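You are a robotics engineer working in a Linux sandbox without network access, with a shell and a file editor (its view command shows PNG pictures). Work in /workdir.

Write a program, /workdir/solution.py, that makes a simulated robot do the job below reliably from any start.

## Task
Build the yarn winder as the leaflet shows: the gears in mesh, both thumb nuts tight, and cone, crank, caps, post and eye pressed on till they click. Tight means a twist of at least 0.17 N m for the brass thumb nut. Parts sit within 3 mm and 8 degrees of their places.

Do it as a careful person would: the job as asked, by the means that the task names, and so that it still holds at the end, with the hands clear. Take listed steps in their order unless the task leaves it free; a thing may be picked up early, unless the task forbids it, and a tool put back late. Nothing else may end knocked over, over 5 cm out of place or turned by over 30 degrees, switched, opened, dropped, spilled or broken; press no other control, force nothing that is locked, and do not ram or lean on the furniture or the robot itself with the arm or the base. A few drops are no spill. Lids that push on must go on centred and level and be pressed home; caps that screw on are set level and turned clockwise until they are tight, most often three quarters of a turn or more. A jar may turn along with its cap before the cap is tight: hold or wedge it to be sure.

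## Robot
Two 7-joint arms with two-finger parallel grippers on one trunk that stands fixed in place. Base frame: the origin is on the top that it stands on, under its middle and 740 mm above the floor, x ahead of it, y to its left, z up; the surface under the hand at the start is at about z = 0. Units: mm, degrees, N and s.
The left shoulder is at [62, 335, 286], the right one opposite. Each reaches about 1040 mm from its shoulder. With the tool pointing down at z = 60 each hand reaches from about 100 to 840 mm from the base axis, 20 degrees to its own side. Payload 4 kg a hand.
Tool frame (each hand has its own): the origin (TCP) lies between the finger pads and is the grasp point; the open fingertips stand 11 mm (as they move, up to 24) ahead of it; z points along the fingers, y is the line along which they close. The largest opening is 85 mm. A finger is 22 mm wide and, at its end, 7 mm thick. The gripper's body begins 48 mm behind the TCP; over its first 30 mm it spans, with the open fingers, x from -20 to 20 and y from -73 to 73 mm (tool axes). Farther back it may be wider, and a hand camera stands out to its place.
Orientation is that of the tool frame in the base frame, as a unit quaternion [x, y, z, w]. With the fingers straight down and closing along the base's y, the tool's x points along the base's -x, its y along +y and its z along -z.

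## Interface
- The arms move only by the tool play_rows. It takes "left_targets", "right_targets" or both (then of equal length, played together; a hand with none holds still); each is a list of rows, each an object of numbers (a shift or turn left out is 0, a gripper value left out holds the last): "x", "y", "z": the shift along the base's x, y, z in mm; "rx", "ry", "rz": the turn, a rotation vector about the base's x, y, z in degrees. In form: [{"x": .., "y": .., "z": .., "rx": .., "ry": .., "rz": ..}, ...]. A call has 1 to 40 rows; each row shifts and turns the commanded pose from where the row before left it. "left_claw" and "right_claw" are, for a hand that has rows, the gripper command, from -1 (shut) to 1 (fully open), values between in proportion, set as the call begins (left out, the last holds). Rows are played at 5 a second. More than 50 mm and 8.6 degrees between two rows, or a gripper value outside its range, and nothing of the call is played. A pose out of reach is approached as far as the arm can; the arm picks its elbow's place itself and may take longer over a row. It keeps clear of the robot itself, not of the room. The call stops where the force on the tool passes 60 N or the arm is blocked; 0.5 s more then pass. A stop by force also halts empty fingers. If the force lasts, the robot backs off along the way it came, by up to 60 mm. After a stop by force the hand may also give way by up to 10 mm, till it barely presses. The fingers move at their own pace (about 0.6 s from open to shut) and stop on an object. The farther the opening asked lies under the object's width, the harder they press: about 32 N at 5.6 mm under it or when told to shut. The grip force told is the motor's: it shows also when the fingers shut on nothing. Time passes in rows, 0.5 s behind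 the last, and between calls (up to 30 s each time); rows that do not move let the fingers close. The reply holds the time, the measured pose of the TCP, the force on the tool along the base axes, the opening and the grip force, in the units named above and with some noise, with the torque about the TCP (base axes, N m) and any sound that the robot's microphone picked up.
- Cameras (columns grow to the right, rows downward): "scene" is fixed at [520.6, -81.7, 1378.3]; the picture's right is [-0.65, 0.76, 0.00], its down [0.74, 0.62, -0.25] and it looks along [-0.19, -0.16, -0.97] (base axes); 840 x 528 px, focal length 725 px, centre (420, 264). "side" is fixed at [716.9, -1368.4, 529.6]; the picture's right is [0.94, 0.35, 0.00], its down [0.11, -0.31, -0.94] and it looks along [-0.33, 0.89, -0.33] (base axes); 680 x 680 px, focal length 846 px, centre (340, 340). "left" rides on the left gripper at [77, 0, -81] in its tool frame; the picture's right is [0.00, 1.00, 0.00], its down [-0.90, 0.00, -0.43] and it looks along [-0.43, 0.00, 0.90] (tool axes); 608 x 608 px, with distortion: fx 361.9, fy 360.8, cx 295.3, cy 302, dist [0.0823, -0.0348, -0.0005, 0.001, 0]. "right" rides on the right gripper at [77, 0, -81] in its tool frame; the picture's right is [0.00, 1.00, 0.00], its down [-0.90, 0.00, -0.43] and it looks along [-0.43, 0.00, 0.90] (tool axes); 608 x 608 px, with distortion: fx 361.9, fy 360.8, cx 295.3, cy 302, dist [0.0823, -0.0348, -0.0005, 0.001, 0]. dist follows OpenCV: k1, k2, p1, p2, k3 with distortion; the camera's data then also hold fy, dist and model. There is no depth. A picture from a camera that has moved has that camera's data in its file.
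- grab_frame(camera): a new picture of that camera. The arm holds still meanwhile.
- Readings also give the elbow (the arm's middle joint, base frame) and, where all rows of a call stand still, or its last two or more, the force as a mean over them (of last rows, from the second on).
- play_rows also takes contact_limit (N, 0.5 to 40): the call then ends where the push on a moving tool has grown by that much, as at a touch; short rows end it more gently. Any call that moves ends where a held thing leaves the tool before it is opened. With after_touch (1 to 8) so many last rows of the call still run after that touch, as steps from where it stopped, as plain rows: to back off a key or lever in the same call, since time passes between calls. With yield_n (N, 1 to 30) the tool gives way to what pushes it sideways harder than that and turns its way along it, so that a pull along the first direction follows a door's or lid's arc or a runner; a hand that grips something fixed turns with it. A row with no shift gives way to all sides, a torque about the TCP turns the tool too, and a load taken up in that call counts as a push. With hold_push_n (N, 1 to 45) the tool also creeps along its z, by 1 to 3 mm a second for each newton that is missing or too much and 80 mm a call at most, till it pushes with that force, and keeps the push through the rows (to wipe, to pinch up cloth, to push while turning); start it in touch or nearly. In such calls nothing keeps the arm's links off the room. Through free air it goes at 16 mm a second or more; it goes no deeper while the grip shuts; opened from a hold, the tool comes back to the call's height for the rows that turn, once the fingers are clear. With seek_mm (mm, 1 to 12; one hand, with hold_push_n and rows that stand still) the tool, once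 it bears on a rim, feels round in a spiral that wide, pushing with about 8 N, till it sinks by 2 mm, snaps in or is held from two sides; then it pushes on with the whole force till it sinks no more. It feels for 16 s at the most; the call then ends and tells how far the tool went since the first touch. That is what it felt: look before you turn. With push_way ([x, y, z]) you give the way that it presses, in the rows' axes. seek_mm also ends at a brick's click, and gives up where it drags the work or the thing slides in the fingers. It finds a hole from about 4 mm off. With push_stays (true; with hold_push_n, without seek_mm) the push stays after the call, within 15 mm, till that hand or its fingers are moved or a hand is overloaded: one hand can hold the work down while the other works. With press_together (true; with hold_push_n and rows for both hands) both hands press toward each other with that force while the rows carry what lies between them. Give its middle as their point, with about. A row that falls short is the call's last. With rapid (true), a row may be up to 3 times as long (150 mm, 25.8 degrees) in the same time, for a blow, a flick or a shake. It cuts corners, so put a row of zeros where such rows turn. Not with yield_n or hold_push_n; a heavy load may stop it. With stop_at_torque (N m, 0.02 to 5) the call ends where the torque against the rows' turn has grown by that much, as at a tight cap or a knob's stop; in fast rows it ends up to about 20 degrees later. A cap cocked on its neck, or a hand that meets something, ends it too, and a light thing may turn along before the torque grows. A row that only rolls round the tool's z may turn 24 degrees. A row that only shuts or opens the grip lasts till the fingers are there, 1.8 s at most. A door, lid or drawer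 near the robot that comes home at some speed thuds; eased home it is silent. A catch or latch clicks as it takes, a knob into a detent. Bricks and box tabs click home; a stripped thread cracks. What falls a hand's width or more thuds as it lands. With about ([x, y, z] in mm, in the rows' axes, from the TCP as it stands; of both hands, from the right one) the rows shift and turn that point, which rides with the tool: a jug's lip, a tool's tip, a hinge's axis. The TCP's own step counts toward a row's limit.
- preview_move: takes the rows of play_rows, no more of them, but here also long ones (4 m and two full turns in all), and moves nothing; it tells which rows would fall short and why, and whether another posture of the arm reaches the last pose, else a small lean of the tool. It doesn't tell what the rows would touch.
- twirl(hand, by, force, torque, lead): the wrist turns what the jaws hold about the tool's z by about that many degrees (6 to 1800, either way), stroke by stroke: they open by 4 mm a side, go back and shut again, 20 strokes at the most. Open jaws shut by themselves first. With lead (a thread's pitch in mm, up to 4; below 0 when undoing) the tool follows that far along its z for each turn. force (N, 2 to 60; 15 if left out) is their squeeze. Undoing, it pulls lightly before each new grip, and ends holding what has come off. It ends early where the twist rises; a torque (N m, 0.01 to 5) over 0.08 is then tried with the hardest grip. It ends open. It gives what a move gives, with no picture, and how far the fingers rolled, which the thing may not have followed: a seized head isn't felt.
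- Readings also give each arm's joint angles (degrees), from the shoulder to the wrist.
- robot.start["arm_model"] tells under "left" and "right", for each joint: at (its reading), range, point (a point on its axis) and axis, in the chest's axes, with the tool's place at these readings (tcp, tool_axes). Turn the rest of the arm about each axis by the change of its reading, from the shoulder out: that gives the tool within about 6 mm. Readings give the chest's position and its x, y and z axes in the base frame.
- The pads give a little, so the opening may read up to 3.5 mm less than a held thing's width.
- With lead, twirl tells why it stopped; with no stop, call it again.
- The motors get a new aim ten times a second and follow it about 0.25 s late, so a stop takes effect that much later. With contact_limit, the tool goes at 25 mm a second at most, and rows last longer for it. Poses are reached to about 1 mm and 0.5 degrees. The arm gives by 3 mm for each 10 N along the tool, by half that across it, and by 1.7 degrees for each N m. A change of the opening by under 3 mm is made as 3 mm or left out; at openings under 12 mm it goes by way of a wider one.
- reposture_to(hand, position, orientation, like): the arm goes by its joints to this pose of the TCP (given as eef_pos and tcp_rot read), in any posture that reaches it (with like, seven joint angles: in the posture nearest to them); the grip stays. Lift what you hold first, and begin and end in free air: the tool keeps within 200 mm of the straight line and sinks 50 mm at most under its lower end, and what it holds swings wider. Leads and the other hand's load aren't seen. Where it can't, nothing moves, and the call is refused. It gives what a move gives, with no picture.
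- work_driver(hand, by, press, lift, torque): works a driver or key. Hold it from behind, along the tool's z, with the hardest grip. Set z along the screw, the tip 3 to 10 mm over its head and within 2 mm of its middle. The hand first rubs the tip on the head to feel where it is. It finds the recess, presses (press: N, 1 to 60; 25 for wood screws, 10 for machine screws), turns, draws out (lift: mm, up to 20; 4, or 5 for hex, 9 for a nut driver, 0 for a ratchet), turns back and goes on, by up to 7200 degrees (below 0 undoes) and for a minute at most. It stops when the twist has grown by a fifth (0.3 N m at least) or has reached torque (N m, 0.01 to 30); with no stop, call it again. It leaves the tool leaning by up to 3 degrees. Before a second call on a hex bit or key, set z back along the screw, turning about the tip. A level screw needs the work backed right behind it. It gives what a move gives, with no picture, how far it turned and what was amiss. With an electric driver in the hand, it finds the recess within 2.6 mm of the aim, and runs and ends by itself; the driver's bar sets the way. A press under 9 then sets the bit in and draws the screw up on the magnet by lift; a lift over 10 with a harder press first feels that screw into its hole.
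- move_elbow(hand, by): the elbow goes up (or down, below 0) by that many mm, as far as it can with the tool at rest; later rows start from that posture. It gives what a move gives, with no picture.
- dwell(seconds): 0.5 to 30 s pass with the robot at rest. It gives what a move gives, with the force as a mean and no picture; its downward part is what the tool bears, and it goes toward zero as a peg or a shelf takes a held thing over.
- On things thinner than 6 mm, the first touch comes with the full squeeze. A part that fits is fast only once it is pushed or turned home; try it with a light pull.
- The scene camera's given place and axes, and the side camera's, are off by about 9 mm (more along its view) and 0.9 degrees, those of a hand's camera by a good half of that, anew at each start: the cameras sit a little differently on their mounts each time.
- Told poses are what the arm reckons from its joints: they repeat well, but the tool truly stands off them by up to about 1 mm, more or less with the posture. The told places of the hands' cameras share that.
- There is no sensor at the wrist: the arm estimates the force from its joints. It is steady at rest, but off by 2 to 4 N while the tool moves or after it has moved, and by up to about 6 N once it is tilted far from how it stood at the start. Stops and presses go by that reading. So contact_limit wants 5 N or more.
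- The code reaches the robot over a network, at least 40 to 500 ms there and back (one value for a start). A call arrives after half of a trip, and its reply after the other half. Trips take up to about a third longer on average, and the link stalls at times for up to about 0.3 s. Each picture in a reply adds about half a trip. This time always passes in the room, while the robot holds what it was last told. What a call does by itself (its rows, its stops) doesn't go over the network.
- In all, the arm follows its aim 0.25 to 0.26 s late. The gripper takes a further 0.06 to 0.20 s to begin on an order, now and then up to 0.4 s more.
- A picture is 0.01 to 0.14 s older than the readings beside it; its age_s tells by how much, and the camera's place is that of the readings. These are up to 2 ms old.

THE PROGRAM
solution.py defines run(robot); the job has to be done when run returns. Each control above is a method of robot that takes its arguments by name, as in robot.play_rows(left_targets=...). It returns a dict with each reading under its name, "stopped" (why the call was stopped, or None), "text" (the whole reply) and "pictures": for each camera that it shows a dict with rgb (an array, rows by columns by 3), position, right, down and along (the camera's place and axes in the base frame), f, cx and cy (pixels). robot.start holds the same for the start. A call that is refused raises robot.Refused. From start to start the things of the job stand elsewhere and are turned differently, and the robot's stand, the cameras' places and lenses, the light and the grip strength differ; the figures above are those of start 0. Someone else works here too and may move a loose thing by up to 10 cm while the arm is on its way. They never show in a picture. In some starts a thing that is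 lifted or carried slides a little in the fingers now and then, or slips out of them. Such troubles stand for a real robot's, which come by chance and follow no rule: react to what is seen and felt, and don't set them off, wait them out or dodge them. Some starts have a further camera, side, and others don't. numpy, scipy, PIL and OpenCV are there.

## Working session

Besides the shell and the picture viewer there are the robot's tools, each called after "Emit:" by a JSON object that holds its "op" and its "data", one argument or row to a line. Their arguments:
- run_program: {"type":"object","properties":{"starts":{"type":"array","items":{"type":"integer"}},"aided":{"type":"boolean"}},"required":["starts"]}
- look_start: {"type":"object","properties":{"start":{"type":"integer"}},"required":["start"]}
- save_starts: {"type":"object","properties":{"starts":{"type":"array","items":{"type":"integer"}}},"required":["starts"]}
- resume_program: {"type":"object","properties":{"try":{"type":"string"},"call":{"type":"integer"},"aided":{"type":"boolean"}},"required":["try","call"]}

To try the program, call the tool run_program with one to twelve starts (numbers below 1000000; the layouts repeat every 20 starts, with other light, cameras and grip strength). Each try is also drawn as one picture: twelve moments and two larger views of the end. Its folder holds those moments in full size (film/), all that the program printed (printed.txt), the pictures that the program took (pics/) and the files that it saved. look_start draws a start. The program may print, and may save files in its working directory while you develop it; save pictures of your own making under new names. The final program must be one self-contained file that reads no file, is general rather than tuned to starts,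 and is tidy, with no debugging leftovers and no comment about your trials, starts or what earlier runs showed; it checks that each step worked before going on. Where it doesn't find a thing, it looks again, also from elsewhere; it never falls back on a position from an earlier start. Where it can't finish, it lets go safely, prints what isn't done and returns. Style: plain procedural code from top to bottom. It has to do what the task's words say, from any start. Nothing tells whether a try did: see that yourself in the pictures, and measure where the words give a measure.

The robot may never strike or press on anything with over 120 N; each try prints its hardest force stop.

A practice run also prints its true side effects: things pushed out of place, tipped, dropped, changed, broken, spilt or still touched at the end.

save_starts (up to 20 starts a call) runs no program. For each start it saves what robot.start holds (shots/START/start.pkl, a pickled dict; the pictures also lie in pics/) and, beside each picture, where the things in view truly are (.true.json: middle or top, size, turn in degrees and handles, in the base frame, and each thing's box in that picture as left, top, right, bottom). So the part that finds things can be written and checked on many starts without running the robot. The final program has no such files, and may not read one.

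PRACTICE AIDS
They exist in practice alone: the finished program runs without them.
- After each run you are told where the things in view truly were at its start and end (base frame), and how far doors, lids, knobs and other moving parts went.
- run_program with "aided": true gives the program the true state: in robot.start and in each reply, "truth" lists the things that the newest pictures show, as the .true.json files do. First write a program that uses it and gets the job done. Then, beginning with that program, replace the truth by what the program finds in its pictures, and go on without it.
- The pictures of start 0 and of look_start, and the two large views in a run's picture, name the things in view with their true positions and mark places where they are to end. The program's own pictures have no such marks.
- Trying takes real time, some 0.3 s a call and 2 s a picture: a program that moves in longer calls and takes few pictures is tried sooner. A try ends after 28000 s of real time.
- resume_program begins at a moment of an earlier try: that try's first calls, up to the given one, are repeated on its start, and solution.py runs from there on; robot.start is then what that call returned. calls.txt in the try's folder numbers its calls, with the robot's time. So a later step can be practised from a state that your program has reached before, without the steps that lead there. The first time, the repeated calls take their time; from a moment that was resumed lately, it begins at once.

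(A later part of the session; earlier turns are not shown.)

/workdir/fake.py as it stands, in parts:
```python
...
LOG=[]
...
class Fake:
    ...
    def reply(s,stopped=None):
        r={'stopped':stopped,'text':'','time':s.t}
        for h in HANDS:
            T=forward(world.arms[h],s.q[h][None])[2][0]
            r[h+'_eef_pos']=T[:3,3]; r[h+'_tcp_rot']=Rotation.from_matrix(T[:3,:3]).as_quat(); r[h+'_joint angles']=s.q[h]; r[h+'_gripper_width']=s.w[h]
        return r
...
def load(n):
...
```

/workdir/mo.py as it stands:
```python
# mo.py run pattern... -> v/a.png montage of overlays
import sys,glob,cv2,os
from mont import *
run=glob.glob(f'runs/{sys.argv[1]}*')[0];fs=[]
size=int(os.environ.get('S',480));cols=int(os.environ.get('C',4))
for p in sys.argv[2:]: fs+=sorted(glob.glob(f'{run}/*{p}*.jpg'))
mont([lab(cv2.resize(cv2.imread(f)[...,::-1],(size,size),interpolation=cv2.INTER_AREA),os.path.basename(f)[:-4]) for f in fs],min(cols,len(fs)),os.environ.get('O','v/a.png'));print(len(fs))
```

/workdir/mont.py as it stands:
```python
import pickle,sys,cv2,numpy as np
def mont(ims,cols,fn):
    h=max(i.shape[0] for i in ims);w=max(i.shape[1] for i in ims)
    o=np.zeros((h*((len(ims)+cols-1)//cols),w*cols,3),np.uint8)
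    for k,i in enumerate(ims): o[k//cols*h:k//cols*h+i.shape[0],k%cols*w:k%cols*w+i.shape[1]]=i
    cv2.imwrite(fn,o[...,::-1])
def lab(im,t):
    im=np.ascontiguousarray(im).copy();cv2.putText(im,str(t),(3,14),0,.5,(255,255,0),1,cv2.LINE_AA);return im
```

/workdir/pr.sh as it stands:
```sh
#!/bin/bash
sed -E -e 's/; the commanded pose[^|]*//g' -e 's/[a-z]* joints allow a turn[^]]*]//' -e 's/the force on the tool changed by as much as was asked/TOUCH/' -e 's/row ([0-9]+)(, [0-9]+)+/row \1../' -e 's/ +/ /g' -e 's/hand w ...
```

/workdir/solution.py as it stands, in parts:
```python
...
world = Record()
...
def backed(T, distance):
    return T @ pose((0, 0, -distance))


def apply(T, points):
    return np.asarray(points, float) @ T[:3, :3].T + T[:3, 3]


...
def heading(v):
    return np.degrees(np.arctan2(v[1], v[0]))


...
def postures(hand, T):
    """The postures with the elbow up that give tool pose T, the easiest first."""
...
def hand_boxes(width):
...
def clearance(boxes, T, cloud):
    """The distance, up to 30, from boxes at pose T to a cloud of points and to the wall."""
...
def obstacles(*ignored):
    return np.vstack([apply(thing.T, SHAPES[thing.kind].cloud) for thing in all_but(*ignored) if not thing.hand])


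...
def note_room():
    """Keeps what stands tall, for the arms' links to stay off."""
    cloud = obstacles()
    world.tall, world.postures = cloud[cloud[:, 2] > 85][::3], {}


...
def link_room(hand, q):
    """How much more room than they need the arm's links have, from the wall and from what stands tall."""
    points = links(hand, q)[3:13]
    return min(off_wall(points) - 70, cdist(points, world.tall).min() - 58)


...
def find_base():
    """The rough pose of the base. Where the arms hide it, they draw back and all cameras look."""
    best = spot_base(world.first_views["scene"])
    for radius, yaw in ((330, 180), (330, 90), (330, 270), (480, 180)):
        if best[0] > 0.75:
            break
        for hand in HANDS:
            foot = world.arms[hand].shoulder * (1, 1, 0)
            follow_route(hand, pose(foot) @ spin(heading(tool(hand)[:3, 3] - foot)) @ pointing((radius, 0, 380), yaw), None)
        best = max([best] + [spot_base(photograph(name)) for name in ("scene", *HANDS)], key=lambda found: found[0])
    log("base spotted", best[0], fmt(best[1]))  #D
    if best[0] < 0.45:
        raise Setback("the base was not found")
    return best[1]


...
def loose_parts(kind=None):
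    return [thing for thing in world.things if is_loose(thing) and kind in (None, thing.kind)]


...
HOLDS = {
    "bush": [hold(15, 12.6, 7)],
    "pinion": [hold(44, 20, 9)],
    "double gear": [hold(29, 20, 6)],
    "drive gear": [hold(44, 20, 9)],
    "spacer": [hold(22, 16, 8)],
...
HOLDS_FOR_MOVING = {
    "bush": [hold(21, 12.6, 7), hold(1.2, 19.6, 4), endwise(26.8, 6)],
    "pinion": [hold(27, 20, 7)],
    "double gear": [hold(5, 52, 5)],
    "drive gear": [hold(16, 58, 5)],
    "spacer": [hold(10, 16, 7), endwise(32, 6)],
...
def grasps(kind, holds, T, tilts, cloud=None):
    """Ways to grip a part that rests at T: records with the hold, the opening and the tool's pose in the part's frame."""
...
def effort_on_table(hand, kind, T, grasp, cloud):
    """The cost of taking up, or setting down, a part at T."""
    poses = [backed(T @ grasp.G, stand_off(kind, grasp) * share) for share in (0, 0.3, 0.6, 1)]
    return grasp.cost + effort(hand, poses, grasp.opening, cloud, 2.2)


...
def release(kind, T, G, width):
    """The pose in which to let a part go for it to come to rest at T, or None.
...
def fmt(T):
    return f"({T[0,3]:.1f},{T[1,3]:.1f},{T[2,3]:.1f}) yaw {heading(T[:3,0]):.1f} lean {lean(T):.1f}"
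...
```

View /workdir/runs/030_start118/film.png

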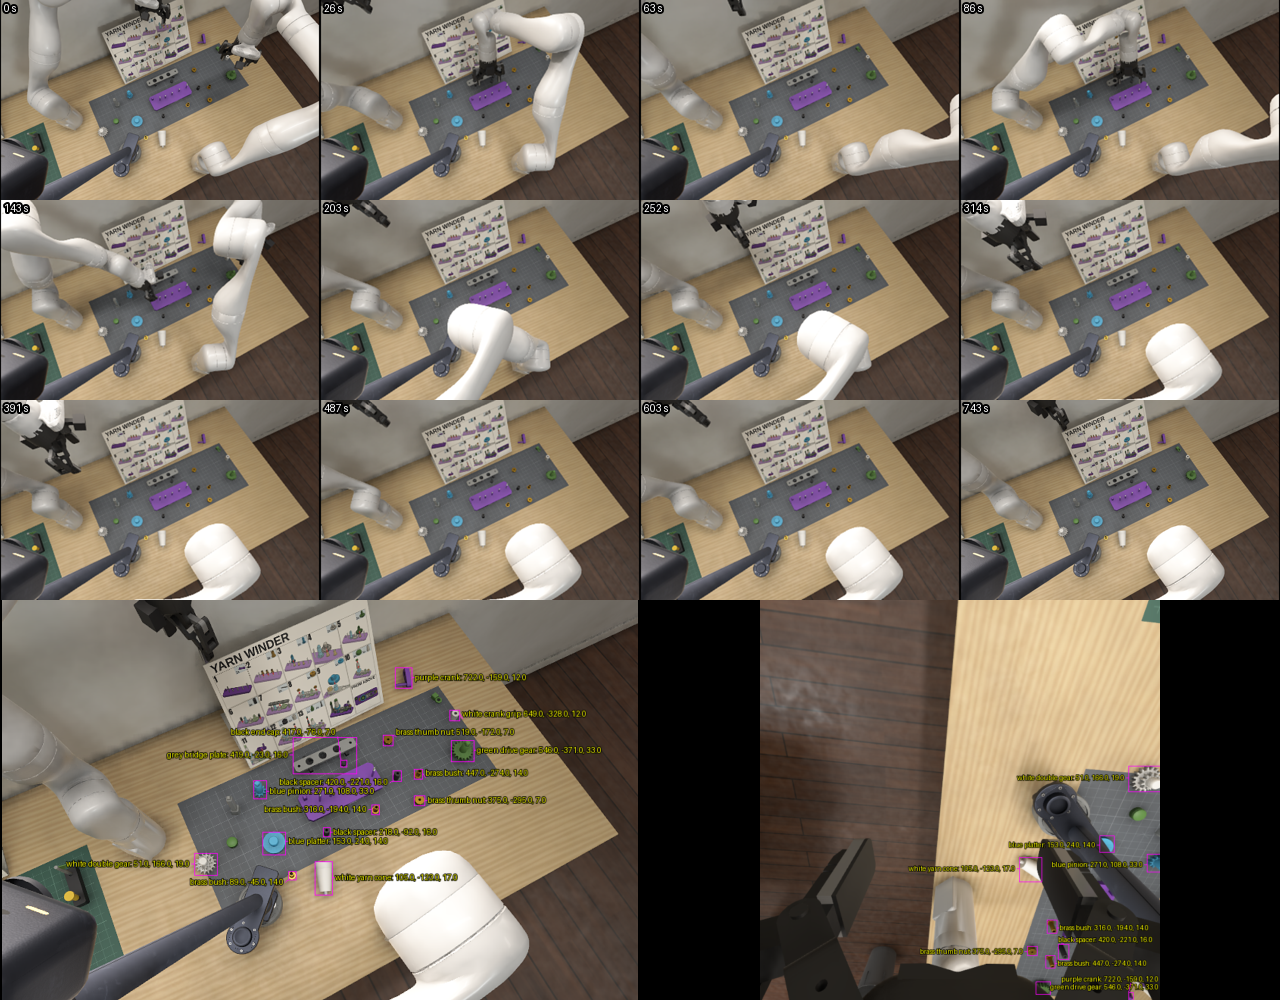

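View /workdir/runs/030_start117/film.png

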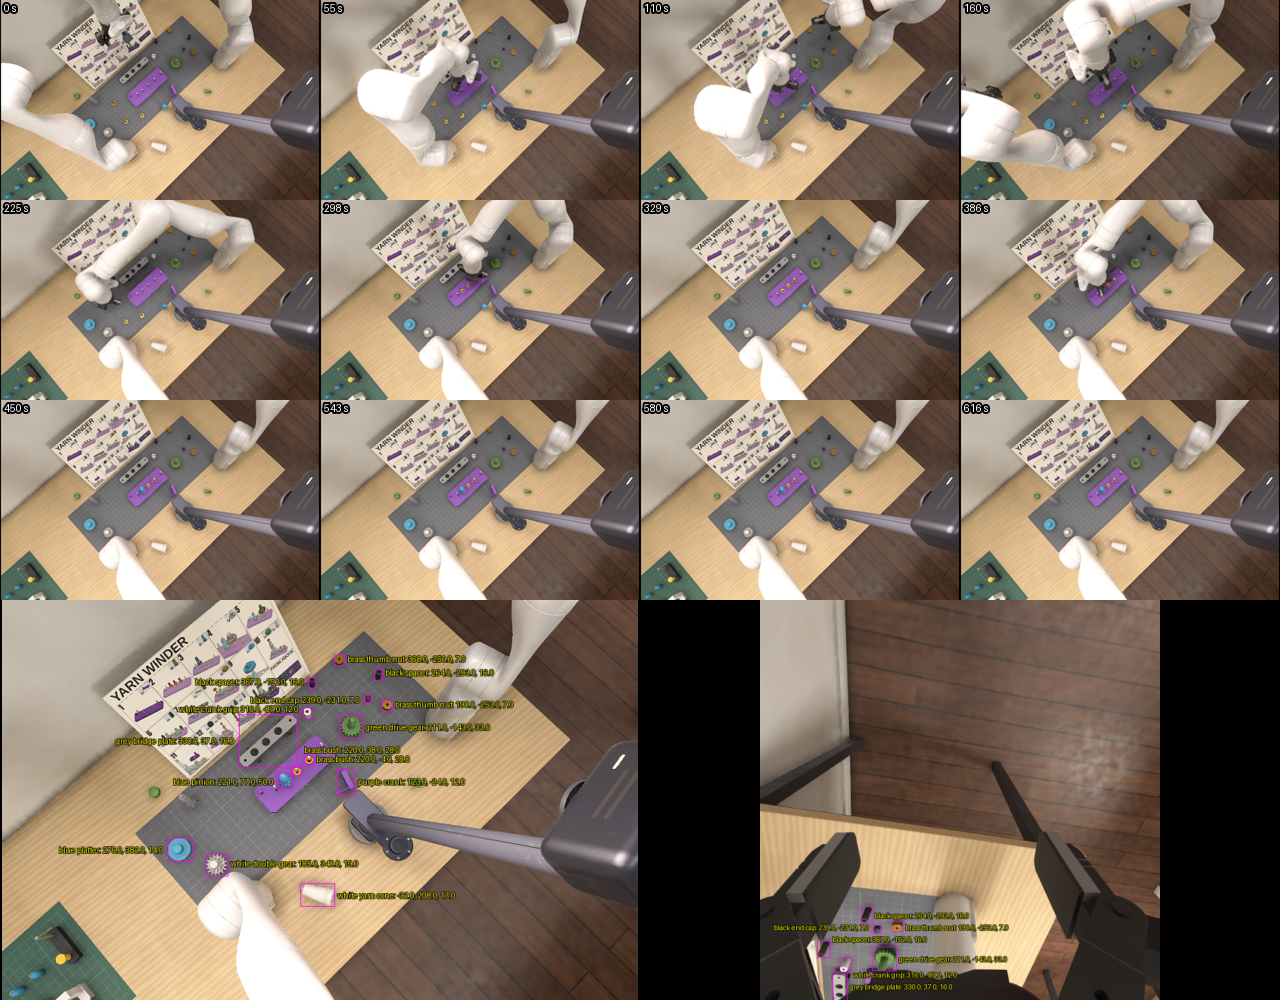

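```bash
cd /workdir && grep -h "refused" runs/030_start11[78]/log.txt | cut -c1-400 | sort | uniq -c | sort -rn | head -5;  grep -h "refused" runs/0*/log.txt | cut -d']' -f2- | cut -c1-200 | sort | uniq -c | sort -rn | head; python3 - <<'E'
import pickle,numpy as np
np.set_printoptions(precision=1,suppress=True,linewidth=200)
for n in (117,118):
    S=pickle.load(open(f'runs/030_start{n}/shots.pkl','rb'))
    print(n,[ (i,s['joints']) for i,s in enumerate(S) if 'joints' in s][:9])
    for i,s in enumerate(S[:17]):
        if 'tool' in s: print(i,s['name'],s['tool'][:3,3], s['tool'][:3,2])
st=pickle.load(open('shots/17/start.pkl','rb'))
print(st['arm_model']['left']['range'], st['arm_model']['right']['range'])
E
```

```text
      1 [614s c148 p55]    refused it found no way there; nothing moved
      1 [603s c146 p54]    refused it found no way there; nothing moved
      1 [593s c144 p53]    refused it found no way there; nothing moved
      1 [580s c142 p52]    refused it found no way there; nothing moved
      1 [560s c140 p51]    refused it found no way there; nothing moved
     89     refused it found no way there; nothing moved
117 [(16, {'left': array([ 91.2,  23.9, -56.9, 124.2,  22. ,  65.5, -12.7]), 'right': array([-117.1,   42.7,   90.8,  119.2,    2.4,   62.8,  -92.6])}), (20, {'left': array([175.5,  40.9, -89.2,  80.1,  41.6,  96.6, -38.3]), 'right': array([ 32.8,  47.9, -59.1, 103.4,  48.5,  58.6, -51.8])}), (24, {'left': array([175.5,  40.9, -89.2,  80.1,  41.6,  96.6, -38.3]), 'right': array([ 27.9,  44.2, -59.6, 111.1,  48.4,  53.6, -52. ])}), (28, {'left': array([175.5,  40.8, -89.1,  80.1,  41.6,  96.5, -38.2]), 'right': array([  41.7,   29.1,  -29.7,  118.1,   23. ,   38.8, -146.9])}), (29, {'left': array([175.4,  37.8, -89.5,  74.9,  38.7, 101.3, -36.1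]), 'right': array([-75.4,  16.4,   6.2,  81. ,  -1.5,  82.9,   1.5])}), (30, {'left': array([175.4,  37.8, -89.5,  74.9,  38.7, 101.2, -36.1]), 'right': array([-75.4,  16.4,   6.2,  81. ,  -1.5,  82.9,   1.6])}), (31, {'left': array([175.5,  39.5, -92.1,  74.5,  40.7, 102.9, -37.5]), 'right': array([-75.4,  16.4,   6.2,  81. ,  -1.5,  82.9,   1.6])}), (32, {'left': array([175.2,  37.2, -88.6,  74.7,  38.1, 101. , -35.2]), 'right': array([-75.4,  16.4,   6.2,  81. ,  -1.5,  82.9,   1.6])}), (33, {'left': array([175.2,  37.2, -88.6,  74.7,  38.1, 101. , -35.2]), 'right': array([-75.4,  16.4,   6.2,  81. ,  -1.5,  82.9,   1.6])})]
0 right [257.6 -45.6 134.3] [-0.2  0.4 -0.9]
1 right [233.1  46.2 135.4] [-0.3  0.2 -0.9]
2 right [216.9  33.3 135.5] [ 0.3  0.2 -0.9]
3 left [244.2  52.2 134.5] [ 0.  0. -1.]
4 left [238.8  63.3 134.4] [-0.3 -0.2 -0.9]
5 left [213.9  70.  135.3] [ 0.  0. -1.]
6 right [ 264.1 -244.2  255.5] [ 0.4 -0.2 -0.9]
7 left [-38.3 506.7 255.4] [ 0.2 -0.3 -0.9]
8 left [257.4 226.8 166.1] [-0.  0. -1.]
9 right [ -47.6 -452.   255.5] [ 0.2  0.3 -0.9]
10 left [213.3 227.8 165.6] [-0.3  0.2 -0.9]
11 left [429.  454.1 254.8] [ 0. -0. -1.]
12 right [ 358.7 -145.6  165.5] [ 0. -0. -1.]
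13 right [ 380.2 -203.4  165. ] [ 0.   0.3 -0.9]
14 right [-171.  -177.6  256.5] [ 0.4  0.6 -0.7]
15 left [-65.1 170.2 165.5] [ 0.3  0.2 -0.9]
118 []
0 right [355.5 -73.  134.5] [-0.3 -0.2 -0.9]
1 right [ 407.1 -139.5  135.2] [-0.4  0.2 -0.9]
2 right [338.2  -7.2 135.4] [-0.  -0.4 -0.9]
3 left [411.6 -57.2 135.3] [-0.4 -0.2 -0.9]
4 left [349.8 -79.1 135.2] [-0.3 -0.2 -0.9]
5 left [296.3 -17.  134.3] [ 0.2 -0.4 -0.9]
6 right [ 515.6 -378.5  255.4] [-0.2 -0.4 -0.9]
7 left [243.6 183.  255.8] [-0.3  0.2 -0.9]
8 right [ -96.3 -128.3  255.1] [ 0.   0.4 -0.9]
9 right [-209.1  -87.3  255.8] [ 0.6  0.4 -0.7]
10 left [278.6 212.  256.2] [-0.6  0.4 -0.7]
11 right [-116.1 -187.5  255.3] [ 0.4  0.6 -0.7]
[[-175.0, 175.0], [-126.0, 126.0], [-175.0, 175.0], [2.0, 145.0], [-175.0, 175.0], [-117.0, 117.0], [-175.0, 175.0]] [[-175.0, 175.0], [-126.0, 126.0], [-175.0, 175.0], [2.0, 145.0], [-175.0, 175.0], [-117.0, 117.0], [-175.0, 175.0]]
```

```bash
cd /workdir && W=200 ./pr.sh 030_start116 | sed -n '/STEP first spacer 0/,$p' | head -100
```

```text
[343s c103 p34] STEP first spacer 0 call 137
[356s c105 p35] look spacer [-0.6 -0.8 -0.1 0. 0. 0. ] fit 0.83 share 1.01 score 0.64
[361s c108 p35] grip spacer right tilt 0 [-0. -0. 0.6 -0.3 -0. -0.1] F [-0.23, -0.58, -1.02] M [0.26, -0.03, -0.04] w 15.6 g 41.2
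[367s c111 p35] stopped: play_rows stopped in row 6 (right hand): the held thing left the tool
[367s c111 p35] SETBACK the spacer slipped out of the fingers
[375s c113 p36] search 0 ['spacer'] [ 419. -429. 6.]
[381s c115 p36] posture right [-59. 45. 13. 108. -44. 71. 162.] [-98. 57. -50. 106. 1. 53. 116.]
[396s c119 p38] posture right [ 14. 47. 55. 105. -36. 72. 26.] [-20. 37. -2. 104. -3. 59. -9.]
[396s c119 p39] examined spacer [ 411. -442. 8.] promise 0.63 (419.6,-456.3,7.9) yaw -59.0 lean 90.0 score 0.48 colour 0.76 even 1 certainty 7.6
[396s c119 p40] STEP first spacer 1 call 159
[443s c124 p41] look spacer [-0.9 0.4 -0. 0. 0. 0. ] fit 0.76 share 1.01 score 0.52
[448s c127 p41] grip spacer left tilt 0 [-0.6 0.2 -0.3 0.1 -0.3 -0.3] F [0.6, 1.27, 0.62] M [-0.31, 0.01, 0.12] w 16.0 g 41.5
[452s c130 p42] in hand spacer [ 0.1 -0.3 0. -0. 0. -0. ] 0.34 USED [-1.4 -0.4 3.1 -0. 0.9 0. ] 0.46
[452s c130 p42] winder [-1.9 0.6 0. 0. 0. -0.1] 0.81
[454s c131 p42] hover [-0.1 -0.4 54.7 -0.5 -0. -0.2] F [-1.0, 0.2, -0.4] M [0.0, -0.07, -0.06] w 16.0 g 40.2
[456s c132 p42] lower [-0.1 -0.6 49.5 -0.3 -0. -0.1] F [-1.1, 0.3, 0.4] M [-0.01, -0.14, -0.01] w 16.0 g 40.8
[464s c133 p42] push 8 {'seek_mm': 3} F [-0.25, -0.35, 4.98] M [-0.05, 0.22, -0.04] w 16.0 g 41.0 d from two sides
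[464s c133 p42] sought [ 0.8 1.4 -2.4 -1. -0. -0.2]
[466s c135 p43] winder [-0.2 -0.3 0. 0. 0. 0. ] 0.70
[466s c135 p43] check spacer [0. 0. 6.7 0. 0. 0. ] 0.32 []
[472s c137 p43] grip spacer left tilt 0 [ 0.6 -0. -0.1 -0.1 0.4 -0.2] F [-0.02, -0.1, 2.65] M [-0.06, 0.14, 0.02] w 16.0 g 40.9
[475s c140 p44] in hand spacer [ 1.2 -0.2 0. -0. 0. 0. ] 0.17 USED [-0.8 -0.5 7.5 -0. -0.7 0.2] 0.47
[475s c140 p44] winder [0.2 0.3 0. 0. 0. 0. ] 0.82
[477s c142 p45] in hand spacer [ 0.4 0.1 0.1 0. 0. -0.1] 0.48 loose 0.49
[477s c142 p45] winder [ 0.1 -0.5 0. 0. 0. 0. ] 0.79
[479s c143 p45] hover [-0.6 0. 54.8 -0.3 0.2 -0.3] F [-0.1, 0.5, 1.0] M [-0.19, 0.09, 0.08] w 16.0 g 40.9
[480s c144 p45] lower [-0. -0.7 51.3 -0.3 0.2 -0.3] F [-0.2, 0.9, 1.5] M [-0.24, 0.11, 0.09] w 16.0 g 40.6
[489s c145 p45] push 8 {'seek_mm': 3} F [-0.32, 0.38, 4.98] M [-0.03, -0.14, 0.19] w 16.0 g 40.2 d from two sides
[489s c145 p45] sought [-0.2 1. -1. -0.4 0.6 -0.2]
[491s c147 p46] winder [-0. 0.1 0. 0. 0. 0. ] 0.74
[491s c147 p46] check spacer [ 0. 0. -0.6 0. 0. 0. ] 0.51 []
[491s c147 p47] STEP second spacer 0 call 194
[491s c147 p47] detour spacer right -75 (419.6,-456.3,7.9) yaw -59.0 lean 90.0 to (461.2,-29.0,0.0) yaw 140.0 lean 0.0
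[512s c152 p48] look spacer [ 0.3 -0.3 -0.1 -0. 0. -0.4] fit 0.69 share 1.01 score 0.45
[517s c155 p48] grip spacer right tilt -75 [ 0.3 0.4 -0.6 0.1 -0.3 -0.1] F [0.26, -0.55, 1.76] M [0.38, 0.05, -0.03] w 16.0 g 40.5
[527s c158 p48] LINKS right -15 [103.2 80.2 66.1 92.6 -11.4 48.8 -96. ]
[527s c158 p49] in hand spacer [-0.8 -0.2 0. 0. 0. 0.3] 0.75 loose 0.80
[528s c159 p49] LINKS right -18 [102.8 82.4 64.9 91.8 -12.4 48.1 -97.2]
[529s c160 p49] set down spacer [-0.3 0.3 0.7 10.2 11.9 -0.1] F [2.0, -2.3, 0.3] M [0.25, 0.17, -0.35] w 16.0 g 40.9
[532s c162 p49] LINKS right -12 [ 103.9 76.3 57.7 88.3 -0.6 54.7 -108. ]
[535s c164 p50] look spacer [-2. 1.3 -0.1 0. 0. 0. ] fit 0.84 share 1.01 score 0.76
[540s c167 p50] grip spacer right tilt 0 [-0. 0.2 -0.2 0.1 -0.3 -0.1] F [-0.54, 0.84, 1.26] M [-0.07, -0.2, -0.02] w 15.6 g 41.0
[547s c170 p51] in hand spacer [-1.7 0.2 -0.1 0. 0. -0. ] 0.44 loose 0.48
[547s c170 p51] winder [ 2. -0.5 0. 0. 0. -0. ] 0.75
[550s c171 p51] hover [-0.2 0.2 55. 0.2 0. 0. ] F [-0.4, -0.5, 0.7] M [0.0, -0.14, -0.01] w 15.6 g 40.6
[551s c172 p51] lower [ 1. 0. 50.5 0.2 0. -0. ] F [0.8, 0.2, 1.5] M [0.15, 0.15, 0.07] w 15.6 g 41.0
[559s c173 p51] push 8 {'seek_mm': 3} F [0.23, 0.88, 4.29] M [-0.03, -0.32, -0.06] w 15.6 g 40.3 d from two sides
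[559s c173 p51] sought [-0.2 -1.4 -1.7 0.6 -0.6 0. ]
[562s c175 p52] winder [-0. 0. 0. 0. 0. -0.1] 0.74
[562s c175 p52] check spacer [ 0. 0. -0.7 0. 0. 0. ] 0.53 []
[562s c175 p53] STEP bridge 0 call 228
[572s c177 p54] look bridge [-0.5 0.5 0.6 0. 0. -0.1] fit 0.55 share 0.63 score 0.88
[579s c180 p54] grip bridge right tilt 0 [ 0.3 -0.1 -0.2 0.1 0.1 0.1] F [-0.54, -0.44, -0.81] M [0.02, -0.18, -0.01] w 32.0 g 41.4
[582s c183 p54] posture right [ 52. 24. 43. 125. -26. 40. -82.] [ 17. 20. -3. 124. 1. 36. -111.]
[582s c183 p55] in hand bridge [-0.1 -0.1 2.9 -0. -0. 0.2] 0.69 loose 0.74
[582s c183 p55] winder [-0.2 0. 0. 0. 0. 0. ] 0.86
[586s c184 p55] hover [ 1.1 0. 39.2 -0. -0.2 0.1] F [-1.2, 2.9, 0.7] M [-0.12, -0.27, -0.15] w 32.0 g 40.6
[589s c185 p55] lower [-0.5 0.2 0.9 -0.1 -0.2 -0.1] F [0.3, 3.2, 4.8] M [-0.34, 0.18, -0.08] w 32.0 g 40.9
[592s c187 p56] winder [-0.7 0.1 0. 0. 0. 0. ] 0.65
[592s c187 p56] check bridge [ 0. 0. 0.2 0. 0. -0. ] 0.80 []
[592s c187 p57] STEP first nut 0 call 244
[616s c192 p58] look nut [-1.5 -0.3 -0.2 0. 0. 0. ] fit 0.92 share 1.01 score 0.69
[622s c195 p58] grip nut left tilt 0 [ 0.9 -0.3 0.5 0. 0.3 0. ] F [0.27, -0.32, 1.02] M [0.0, 0.02, 0.1] w 24.8 g 41.2
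[626s c198 p59] in hand nut [ 0.6 -0.3 0.1 0. -0. -0. ] 0.55 loose 0.66
[626s c198 p59] winder [-1.7 -0. 0. 0. 0. -0.1] 0.59
[630s c199 p59] hover [-0.5 0.5 15.3 0. -0.1 -0.2] F [-0.4, -0.5, -1.8] M [0.12, -0.09, 0.09] w 24.8 g 41.4
[631s c200 p59] lower [ 0.3 -0.1 5.9 0. 0.1 0.2] F [0.3, 0.3, 0.2] M [-0.18, 0.04, 0.04] w 24.8 g 41.0
[633s c201 p59] stroke 0 [ 1.9 -0.7 5.7 0.4 -0.1 -72. ] F [0.2, 0.8, 1.5] M [-0.28, -0.55, 0.23] w 24.8 g 41.1
[676s c221 p59] stroke 10 [ 0.4 0.2 -0. -0.1 -0. -72.2] F [-3.4, 0.1, 2.1] M [-0.25, 0.21, 0.06] w 24.8 g 41.5
[721s c241 p59] stroke 20 [ 0.6 0.3 0.2 0. -0.1 -72. ] F [-2.5, 3.0, 1.4] M [-0.19, 0.02, 0.05] w 24.8 g 41.0
[762s c259 p59] stroke 29 [ 0.9 0.4 -0.4 -0.4 0.3 -72.1] F [-3.1, 3.4, 2.2] M [-0.18, -0.13, -0.02] w 24.5 g 41.3
[767s c261 p59] stroke 30 [ 1.4 -1.2 -0.1 0.6 0.1 -61.2] F [-1.2, -0.7, 2.0] M [-0.21, -0.06, -0.15] w 24.5 g 41.1
[771s c263 p59] stroke 31 [ 3.3 2.6 0.6 1. -0.5 -14.4] F [0.0, 0.1, 1.6] M [-0.07, 0.04, -0.19] w 24.5 g 40.9
[775s c265 p59] stroke 32 [ 3.6 2.2 0.4 0.4 -0.6 -17.7] F [-0.5, -0.3, 0.8] M [-0.16, 0.07, -0.01] w 24.5 g 40.7
[777s c267 p60] winder [ 1.6 1.5 0. 0. 0. -0.9] 0.44
[777s c267 p60] check nut [0. 0. 7.1 0. 0. 0. ] 0.28 []
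[781s c269 p60] grip nut left tilt 0 [ 0.9 -1.5 2.8 0.1 0.2 0.2] F [-1.04, 1.43, 6.61] M [-0.21, -0.04, 0.07] w 0.0 g 30.7
[784s c271 p60] SETBACK the grip on the nut failed
[784s c271 p61] STEP first nut 1 call 332
[801s c275 p62] look nut [ 1.3 1.1 -0. 0. 0. 0. ] fit 0.96 share 0.86 score 0.42
[807s c278 p62] grip nut right tilt 0 [-0.3 0.5 0.7 0.1 -0.2 -0.1] F [2.58, 1.49, 0.71] M [-0.16, 0.34, -0.12] w 24.8 g 40.6
[811s c281 p62] stopped: play_rows stopped in row 6 (right hand): the held thing left the tool
[811s c281 p62] SETBACK the nut slipped out of the fingers
[814s c283 p63] search 0 ['nut'] [ 371. -129. 6.]
[828s c289 p65] posture right [ 49. 23. 21. 133. -53. 10. -130.] [ 0. 29. -43. 132. 78. 22. 101.]
[828s c289 p66] examined nut [ 372. -126. 21.] promise 0.87 (363.9,-121.6,53.9) yaw 0.0 lean 0.0 score 0.72 colour 0.43 even 1 certainty 15.9
[828s c289 p67] STEP first nut 2 call 356
[847s c291 p68] look nut [-0.1 -0.3 -0. 0. 0. 0. ] fit 0.91 share 0.90 score 0.63
[852s c294 p68] grip nut right tilt 0 [ 0.5 -0.2 0.2 -0.2 -0. -0.3] F [-0.22, 0.22, 2.11] M [0.15, -0.25, 0.03] w 24.8 g 41.0
[858s c297 p69] in hand nut [-3.2 0.2 -0.1 0. -0. 0. ] 0.22 USED [ 0.7 0.1 6. 0. 3.6 -0.3] 0.63
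[858s c297 p69] winder [5.4 4.9 0. 0. 0. 1.1] 0.18
[858s c297 p69] SETBACK the winder is not where it was
[868s c299 p69] stopped: play_rows stopped in row 24 (right hand): the held thing left the tool
[868s c299 p69] SETBACK the nut slipped out of the fingers
[873s c301 p70] find winder (416.9,-103.1,0.0) yaw -100.8 lean 0.0 0.6465665354514425
[885s c303 p71] search 0 ['nut'] [446. -29. 6.]
[921s c311 p73] posture left [ 27. 42. -45. 97. 58. 57. 82.] [ 56. 33. 2. 99. 25. 39. 107.]
[921s c311 p74] examined nut [427. -42. 61.] promise 0.95 (427.6,-42.4,53.7) yaw -102.3 lean 0.0 score 0.71 colour 0.45 even 1 certainty 16.5
[921s c311 p75] STEP first nut 4 call 386
[957s c313 p76] look nut [-0.1 0.4 0. 0. 0. 0. ] fit 0.98 share 0.89 score 0.68
```

```bash
cd /workdir && ls runs/030_start116/o05[89]* runs/030_start116/o06[0-9]*; S=600 C=3 python3 mo.py 030_start116 o059 o060 o062
```

```text
runs/030_start116/o058_take_nut.jpg
runs/030_start116/o059_line_nut.jpg
runs/030_start116/o060_done_nut.jpg
runs/030_start116/o062_take_nut.jpg
runs/030_start116/o066_exam0_nut.jpg
runs/030_start116/o066_exam1_nut.jpg
runs/030_start116/o066_exam2_nut.jpg
runs/030_start116/o068_take_nut.jpg
runs/030_start116/o069_lost_winder.jpg
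3
```

View /workdir/v/a.png

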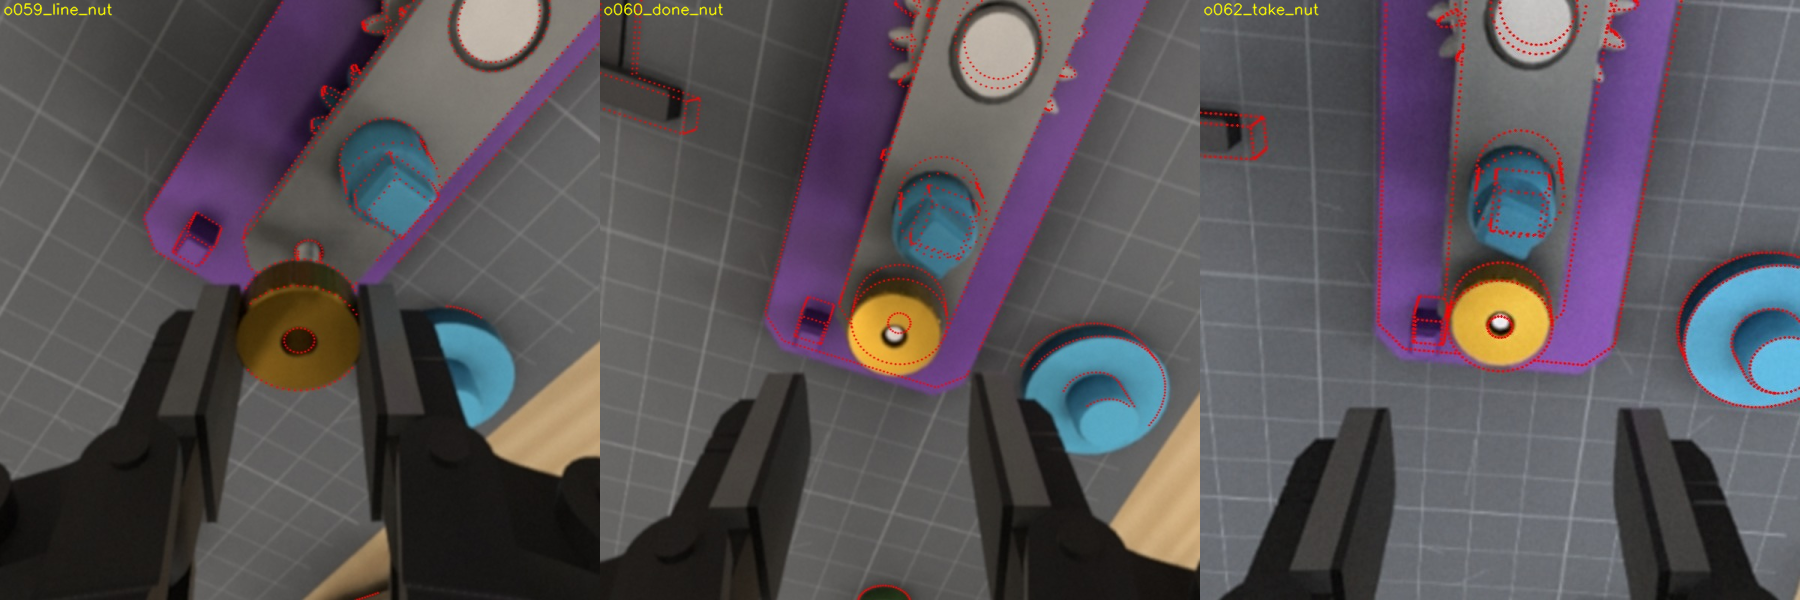

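```bash
cd /workdir && W=200 ./pr.sh 030_start114 | sed -n '/STEP second nut 0/,$p' | head -30; cat fake.py t61.py; ls runs/*/state_first_bush_0.pkl
```

```text
[731s c280 p57] STEP second nut 0 call 337
[731s c280 p57] shove nut right (823.1,-306.7,-0.0) yaw 0.0 lean 0.0 (808.6,-341.8,27.2) yaw 67.5 lean 130.0 [11.5 27.7 0. ]
[773s c284 p57] shoved [11.5 27.7 0.1 0.4 0. -0.1] F [-0.8, -1.8, 2.2] M [-0.16, -0.34, 0.02] w 0.0 g 23.5
[775s c286 p57] SETBACK the nut lay where no grip was possible
[780s c288 p58] search 0 ['nut'] [ 847. -324. 6.]
[791s c294 p61] examined nut [ 833. -285. 7.] promise 0.98 (832.9,-285.2,0.0) yaw 0.0 lean 0.0 score 0.73 colour 0.74 even 1 certainty 21.9
[791s c294 p62] STEP second nut 1 call 356
[791s c294 p62] SETBACK the nut lay where no grip was possible
[827s c296 p63] search 0 ['nut'] [ 847. -324. 6.]
[836s c302 p66] examined nut [ 833. -285. 7.] promise 0.92 (832.9,-285.4,0.0) yaw 0.0 lean 0.0 score 0.75 colour 0.76 even 1 certainty 22.8
[836s c302 p67] STEP second nut 2 call 369
[836s c302 p67] SETBACK the nut lay where no grip was possible
[861s c304 p68] search 0 ['nut'] [ 847. -324. 6.]
[870s c310 p71] examined nut [ 833. -285. 7.] promise 0.95 (832.8,-285.2,0.0) yaw 0.0 lean 0.0 score 0.73 colour 0.79 even 1 certainty 22.5
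[870s c310 p72] STEP second nut 3 call 382
[870s c310 p72] SETBACK the nut lay where no grip was possible
[899s c312 p73] search 0 ['nut'] [ 847. -324. 6.]
[908s c318 p76] examined nut [ 833. -285. 7.] promise 0.90 (833.0,-285.3,0.0) yaw 0.0 lean 0.0 score 0.74 colour 0.79 even 1 certainty 22.8
[908s c318 p77] STEP second nut 4 call 395
[908s c318 p77] SETBACK the nut lay where no grip was possible
[970s c320 p78] search 0 ['nut'] [ 847. -324. 6.]
[980s c326 p81] examined nut [ 833. -285. 7.] promise 0.95 (832.7,-285.1,0.0) yaw 0.0 lean 0.0 score 0.75 colour 0.79 even 1 certainty 23.3
[980s c326 p82] STEP second nut 5 call 408
[980s c326 p82] SETBACK the nut lay where no grip was possible
[1026s c328 p83] search 0 ['nut'] [ 847. -324. 6.]
[1035s c334 p86] examined nut [ 833. -285. 7.] promise 0.96 (832.9,-285.2,0.0) yaw 0.0 lean 0.0 score 0.75 colour 0.75 even 1 certainty 22.6
[1035s c334 p87] STEP second nut 6 call 421
[1035s c334 p87] SETBACK the nut lay where no grip was possible
[1089s c336 p88] search 0 ['nut'] [ 847. -324. 6.]
[1097s c342 p91] examined nut [ 833. -285. 7.] promise 0.96 (832.8,-285.2,0.0) yaw 0.0 lean 0.0 score 0.74 colour 0.78 even 1 certainty 22.7
"""offline planner test: python3 fake.py layout[,layout..] [drop kind attitude-index x y]"""
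import pickle,sys,time,os
exec(open('solution.py').read())
LOG=[]
def log(*a):
    LOG.append(' '.join(map(str,a)))
    if os.environ.get('V'): print('   ',LOG[-1][:200])
def keep(*a): pass
def save_state(n): pass
def readings(h): return ''
def said(): return ''
class Fake:
    class Refused(Exception): pass
    def __init__(s,start): s.start=start; s.q={h:np.array(start[h+'_joint angles'],float) for h in HANDS}; s.w={h:85. for h in HANDS}; s.t=0
    def reply(s,stopped=None):
        r={'stopped':stopped,'text':'','time':s.t}
        for h in HANDS:
            T=forward(world.arms[h],s.q[h][None])[2][0]
            r[h+'_eef_pos']=T[:3,3]; r[h+'_tcp_rot']=Rotation.from_matrix(T[:3,:3]).as_quat(); r[h+'_joint angles']=s.q[h]; r[h+'_gripper_width']=s.w[h]
        return r
    def meets(s,h,q):
        d=lambda q:cdist(links(h,q)[2:],links(other_hand(h),s.q[other_hand(h)])).min()
        return d(q)<135 and d(q)<d(s.q[h])-3
    def walk(s,h,rows):
        arm=world.arms[h]; q=s.q[h]; T=forward(arm,q[None])[2][0]
        for r in rows:
            G=stepped(T,np.array([r[k] for k in ('x','y','z','rx','ry','rz')]))
            for B in line(T,G,60,12):
                Q,ok=converge(arm,q[None],B); Q=q+wrap(Q-q); P=postures(h,B)
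                if len(P):
                    i=np.argmin(np.abs(P-Q).sum(axis=1)+0.3*strain(arm,P))
                    if np.abs(P[i]-Q[0]).max()<45: Q,ok=P[i][None],[True]
                if not ok[0] or joint_room(arm,Q).min()<-2: return q,'short: reach'
                if s.meets(h,Q[0]): return q,'short: other arm'
                q=Q[0]
            T=G
        return q,None
    def play_rows(s,**k):
        h='left' if 'left_targets' in k else 'right'
        s.q[h],why=s.walk(h,k[h+'_targets']); s.t+=0.5+len(k[h+'_targets'])/5
        if h+'_claw' in k: s.w[h]=(k[h+'_claw']+1)*42.5
        if held_by(h): s.w[h]=held_by(h).width
        return s.reply(why)
    def preview_move(s,**k):
        h='left' if 'left_targets' in k else 'right'
        return {'text':s.walk(h,k[h+'_targets'])[1] or 'ok'}
    def move_elbow(s,hand,by):
        s.q[hand]=postures(hand,tool(hand))[np.argmin(np.abs(postures(hand,tool(hand))-s.q[hand]).sum(axis=1)+3*strain(world.arms[hand],postures(hand,tool(hand))))]; return s.reply()
    def reposture_to(s,hand,position,orientation,like):
        if any(s.meets(hand,q) for q in np.linspace(s.q[hand],like,8)[-1:]): raise s.Refused('other arm')
        s.q[hand]=np.array(like); s.t+=5; return s.reply()
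def photograph(h): return None
def remember_scene(): pass
def look_at_loose_part(p,v): pass
def look_at_held_part(p,v): pass
def look_at_winder(v): pass
def look_at_support(s,v): pass
_set_jaws=set_jaws
def set_jaws(h,w):
    if w==0 and GRIP: world.robot.w[h]=GRIP[0]; world.now=world.robot.reply()
    else: _set_jaws(h,w)
GRIP=[]; _grip=grip
def grip(part,hand,grasp):
    GRIP[:]=[grasp.hold.width]; _grip(part,hand,grasp); GRIP[:]=[]
def work_down(part,step,seat):
    go_straight(part.hand,seat@inv(part.in_hand)); return is_at(part.hand,seat@inv(part.in_hand))
def push(h,f,**k): world.click_heard=True
def screw_down(part,step,seat):
    T=tool(part.hand); go_straight(part.hand,T@spin(step.sweep)); ok=is_at(part.hand,T@spin(step.sweep)); go_straight(part.hand,T); return ok
def height_as_seen(part,step,seat,hand):
    part.hand,part.T,world.built[step.name]=None,seat,part; set_jaws(hand,part.width+8); go_straight(hand,raised(tool(hand),50)); return 0
def load(n):
    start=pickle.load(open(f'shots/{n}/start.pkl','rb')); things=pickle.load(open(f'v/map{n}.pkl','rb')); robot=Fake(start)
    src=open('solution.py').read(); init=src[src.index('    vars(world).update(robot=robot'):src.index('    world.calls, world.shots')]
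    exec(init.strip(),globals(),{'robot':robot}); world.calls,world.shots=0,[]
    world.arms={h:read_arm(start,h) for h in HANDS}; world.now=robot.reply()
    for k,T in things:
        t=add_thing(k,T)
        if k=='eye' and lean(T)>10: t.T=raised(T,-apply(T,SHAPES[k].corners)[:,2].min())
        if k=='base': world.base=world.built['base']=t
        if k=='leaflet': world.leaflet=t
    L=world.leaflet.T; lay_out_room(); world.leaflet.T=L; note_room(); LOG.clear()
import builtins,io,contextlib
def go(steps):
    t0=time.time(); res='OK'
    with contextlib.redirect_stdout(sys.stdout if os.environ.get('V') else io.StringIO()):
        try:
            for step in steps: build(step)
        except DeadEnd as e: res=f'DEAD {e}'
    step=''; notes=[]
    for l in LOG:
        if l.startswith('STEP'): step=l[5:].split(' call')[0][:-2]
        if l.startswith('SETBACK'): notes.append(step+':'+l[8:])
    det={}
    for l in LOG:
        if l.startswith('detour'): k=l.split(' left')[0].split(' right')[0][7:]; det[k]=det.get(k,0)+1
    cnt={x:notes.count(x) for x in notes}
    return f"{res} cpu {time.time()-t0:.0f} t {world.robot.t:.0f} prev-short {sum('short' in l for l in LOG)} repost {sum('reposture' in l for l in LOG)} detours {det} {cnt or ''}"
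if __name__=='__main__':
    for n in sys.argv[1].split(','):
        load(int(n)); print(n,go(STEPS),flush=True)
"""offline: plan from a saved state: python3 t61.py runs/..state.pkl layout step"""
import sys
exec(open("fake.py").read().split("if __name__")[0])
st=pickle.load(open(sys.argv[1],'rb')); load(int(sys.argv[2])); arms=world.arms
for k in ('things','built','base','leaflet','room','wall'): setattr(world,k,st[k])
note_room()
for p in loose_parts(): p.T=not_below_table(p.kind,p.T)
def find_again():
    add_thing(*LOST[-1]); world.last_seen=None
LOST=[]; _lose=lose
def lose(p): LOST.append((p.kind,p.T)); _lose(p)
print(go([s for s in STEPS if s.name==sys.argv[3]]))
for l in LOG: print(l[:200])
runs/025_start0/state_first_bush_0.pkl
runs/025_start1/state_first_bush_0.pkl
runs/025_start2/state_first_bush_0.pkl
runs/025_start7/state_first_bush_0.pkl
runs/026_start45/state_first_bush_0.pkl
runs/026_start47/state_first_bush_0.pkl
runs/026_start48/state_first_bush_0.pkl
runs/026_start50/state_first_bush_0.pkl
runs/027_start41/state_first_bush_0.pkl
runs/027_start46/state_first_bush_0.pkl
runs/027_start58/state_first_bush_0.pkl
runs/028_start44/state_first_bush_0.pkl
runs/028_start49/state_first_bush_0.pkl
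runs/028_start51/state_first_bush_0.pkl
runs/028_start53/state_first_bush_0.pkl
runs/029_start57/state_first_bush_0.pkl
runs/029_start64/state_first_bush_0.pkl
runs/029_start66/state_first_bush_0.pkl
runs/029_start71/state_first_bush_0.pkl
runs/030_start104/state_first_bush_0.pkl
runs/030_start109/state_first_bush_0.pkl
runs/030_start112/state_first_bush_0.pkl
runs/030_start114/state_first_bush_0.pkl
runs/030_start115/state_first_bush_0.pkl
runs/030_start116/state_first_bush_0.pkl
runs/030_start117/state_first_bush_0.pkl
runs/030_start118/state_first_bush_0.pkl
```

```bash
cd /workdir && cat > t63.py <<'E'
"""load a state: python3 t63.py"""
import sys
exec(open("fake.py").read().split("if __name__")[0])
def load_state(path):
    n=int(path.split('start')[1].split('/')[0]); st=pickle.load(open(path,'rb'))
    start=pickle.load(open(f'shots/{n%20}/start.pkl','rb')); robot=Fake(start)
    src=open('solution.py').read(); init=src[src.index('    vars(world).update(robot=robot'):src.index('    world.calls, world.shots')]
    exec(init.strip(),globals(),{'robot':robot}); world.calls,world.shots=0,[]
    world.arms=st['arms']; world.now=robot.reply()
    for k in ('things','built','base','leaflet','room','wall','mounts','first_views'): setattr(world,k,st[k])
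    note_room(); LOG.clear()
if __name__=='__main__':
    load_state('runs/030_start114/state_second_nut_0.pkl')
    p=loose_parts('nut')[0]; print(fmt(p.T), apply(inv(world.room),p.T[:3,3]), fmt(inv(world.room)@world.leaflet.T), world.arms['right'].lengths, world.arms['right'].shoulder)
    cloud=obstacles(p)
    for g in grasps('nut',HOLDS['nut']+HOLDS_FOR_MOVING['nut'],p.T,range(-180,180,15),cloud):
        T=p.T@g.G; P=postures('right',T)
        if len(P) and g.hold is HOLDS['nut'][0]:
            B=backed(T,55)
            print(g.tilt, round(heading(T[:2,2])), len(P), P[0].round(), 'link %.0f'%link_room('right',P[0]), 'room %.0f'%clearance(hand_boxes(g.opening),T,cloud), len(postures('right',B)), 'eff %.0f'%effort_on_table('right','nut',p.T,g,cloud), release('nut',np.eye(4),g.G,25) is not None)
E
python3 t63.py | head -70
```

```text
(823.1,-306.7,-0.0) yaw 0.0 lean 0.0 [245.8 245.2   0.1] (-0.1,160.8,-0.0) yaw -0.0 lean 0.0 [420.8 314.3 309.5] [  59.9 -330.   285.8]
15 0 12 [ -10.   73.  -42.   44. -132.  -59.  -21.] link 84 room 0 14 eff inf True
30 0 16 [-17.  68. -44.  69.  73.  37. 132.] link 108 room 0 16 eff inf True
45 0 18 [ 16.  60.  23.  88.  44. -16. 121.] link 103 room 0 18 eff inf True
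15 15 12 [  13.   71.   42.   45.  -51.   62. -145.] link 94 room 0 12 eff inf True
30 15 14 [   9.   61.   23.   70.  -56.   32. -124.] link 104 room 0 14 eff inf True
45 15 14 [ -5.  59.  -1.  85.  59. -15. 136.] link 103 room 0 14 eff inf True
15 30 14 [   5.   70.   21.   41.  -32.   60. -136.] link 102 room 0 15 eff inf True
30 30 14 [  -6.   62.   -1.   64.  -30.   33. -122.] link 105 room 0 14 eff inf True
45 30 16 [-21.  64. -22.  78. -59.  13. -78.] link 106 room 0 16 eff inf True
15 45 14 [  -3.   73.   -1.   33.  -11.   65. -128.] link 107 room 0 14 eff inf True
30 45 12 [ -16.   68.  -22.   54.   -7.   42. -120.] link 108 room 0 12 eff inf True
45 45 12 [ -31.   74.  -42.   65.   -3.   27. -109.] link 113 room 0 12 eff inf True
15 60 12 [  -4.   78.   -1.   21.  -13.   75. -113.] link 107 room 0 12 eff inf True
30 60 14 [ -15.   74.  -21.   39.  -10.   58. -104.] link 113 room 0 14 eff inf True
45 60 12 [-28.  79. -41.  47.  -6.  50. -95.] link 117 room 0 12 eff inf True
-60 -45 14 [  40.   77.   40.   68.   41.   30. -114.] link -41 room 0 14 eff inf True
-45 -45 12 [ 35.  72.  42.  64.   4.  32. -74.] link -6 room 0 12 eff inf True
-30 -45 12 [ 20.  68.  22.  52.   8.  45. -64.] link 18 room 0 12 eff inf True
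-15 -45 14 [  6.  74.  -1.  31.  14.  67. -56.] link 25 room 0 14 eff inf True
-60 -30 14 [ 17.  67.  -1.  83. -68. -44.  33.] link 20 room 0 14 eff inf True
-45 -30 16 [ 35.  69.  43.  77. -16.  12. -42.] link 44 room 0 16 eff inf True
-30 -30 14 [ 19.  64.  22.  62.   0.  32. -43.] link 53 room 0 14 eff inf True
-15 -30 14 [  5.  70.  -1.  39.  11.  59. -40.] link 47 room 0 16 eff inf True
-60 -15 15 [ 10.  64.  -1.  93. -36. -41.  16.] link 80 room 0 15 eff inf True
-45 -15 14 [ 21.  61.  23.  85. -32.  -4.   1.] link 90 room 0 14 eff inf True
-30 -15 16 [  5.  61.  -1.  68.  27.  25. -43.] link 85 room 0 16 eff inf True
-15 -15 13 [  3.  68.  -1.  44.   7.  54. -22.] link 68 room 0 13 eff inf True
-60 0 16 [  2.  63.  -1.  97.  -4. -40.   3.] link 105 room 0 16 eff inf True
-45 0 18 [  2.  58.  -1.  87. -13. -11.  12.] link 102 room 0 18 eff inf True
-30 0 17 [ 1. 60. -1. 70.  6. 20. -7.] link 103 room 0 17 eff inf True
-15 0 13 [ 1. 67. -1. 45.  2. 52. -3.] link 84 room 0 15 eff inf True
-60 15 14 [ -7.  64.  -1.  95.  28. -40. -11.] link 105 room 0 14 eff inf True
-45 15 14 [-17.  62. -23.  85.  -6.  -6.  34.] link 104 room 0 14 eff inf True
-30 15 14 [ -2.  60.  -1.  69. -19.  23.  33.] link 103 room 0 14 eff inf True
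-15 15 12 [-0. 68. -1. 44. -4. 53. 17.] link 94 room 0 12 eff inf True
-60 30 12 [-14.  66.  -1.  86.  61. -42. -28.] link 106 room 0 14 eff inf True
-45 30 16 [-30.  71. -43.  77.  35.   9.  22.] link 111 room 0 16 eff inf True
-30 30 14 [-15.  65. -22.  63.   3.  30.  37.] link 105 room 0 14 eff inf True
-15 30 14 [-2. 69. -1. 40. -8. 58. 35.] link 102 room 0 15 eff inf True
-60 45 14 [-36.  78. -40.  70. -48.  25. 120.] link 118 room 0 14 eff inf True
-45 45 12 [-31.  74. -42.  65.  -2.  27.  71.] link 113 room 0 12 eff inf True
-30 45 12 [-16.  68. -22.  54.  -7.  42.  60.] link 108 room 0 12 eff inf True
-15 45 14 [ -3.  73.  -1.  33. -11.  65.  52.] link 107 room 0 14 eff inf True
-60 60 14 [-33.  84. -40.  49. -27.  50. 106.] link 121 room 0 14 eff inf True
-45 60 12 [-28.  79. -41.  47.  -6.  50.  85.] link 117 room 0 12 eff inf True
-30 60 14 [-15.  74. -21.  39. -10.  58.  76.] link 113 room 0 14 eff inf True
-15 60 12 [ -4.  78.  -1.  21. -13.  75.  67.] link 107 room 0 12 eff inf True
15 -45 14 [  6.  74.  -1.  31.  14.  67. 124.] link 25 room 0 14 eff inf True
30 -45 12 [ 20.  68.  21.  52.   8.  45. 116.] link 17 room 0 12 eff inf True
45 -45 12 [ 35.  72.  42.  64.   4.  32. 106.] link -6 room 0 12 eff inf True
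15 -30 14 [  5.  70.  -1.  39.  11.  59. 140.] link 47 room 0 16 eff inf True
30 -30 14 [  9.  63.  -1.  62.  34.  36. 116.] link 53 room 0 14 eff inf True
45 -30 16 [25. 64. 22. 77. 52. 17. 82.] link 43 room 0 16 eff inf True
15 -15 13 [ -8.  74. -42.  43.  52.  62. 141.] link 67 room 0 13 eff inf True
30 -15 16 [  5.  61.  -1.  68.  27.  25. 137.] link 85 room 0 15 eff inf True
45 -15 14 [   8.   59.   -1.   84.  -70.  -18. -127.] link 90 room 0 14 eff inf True
```

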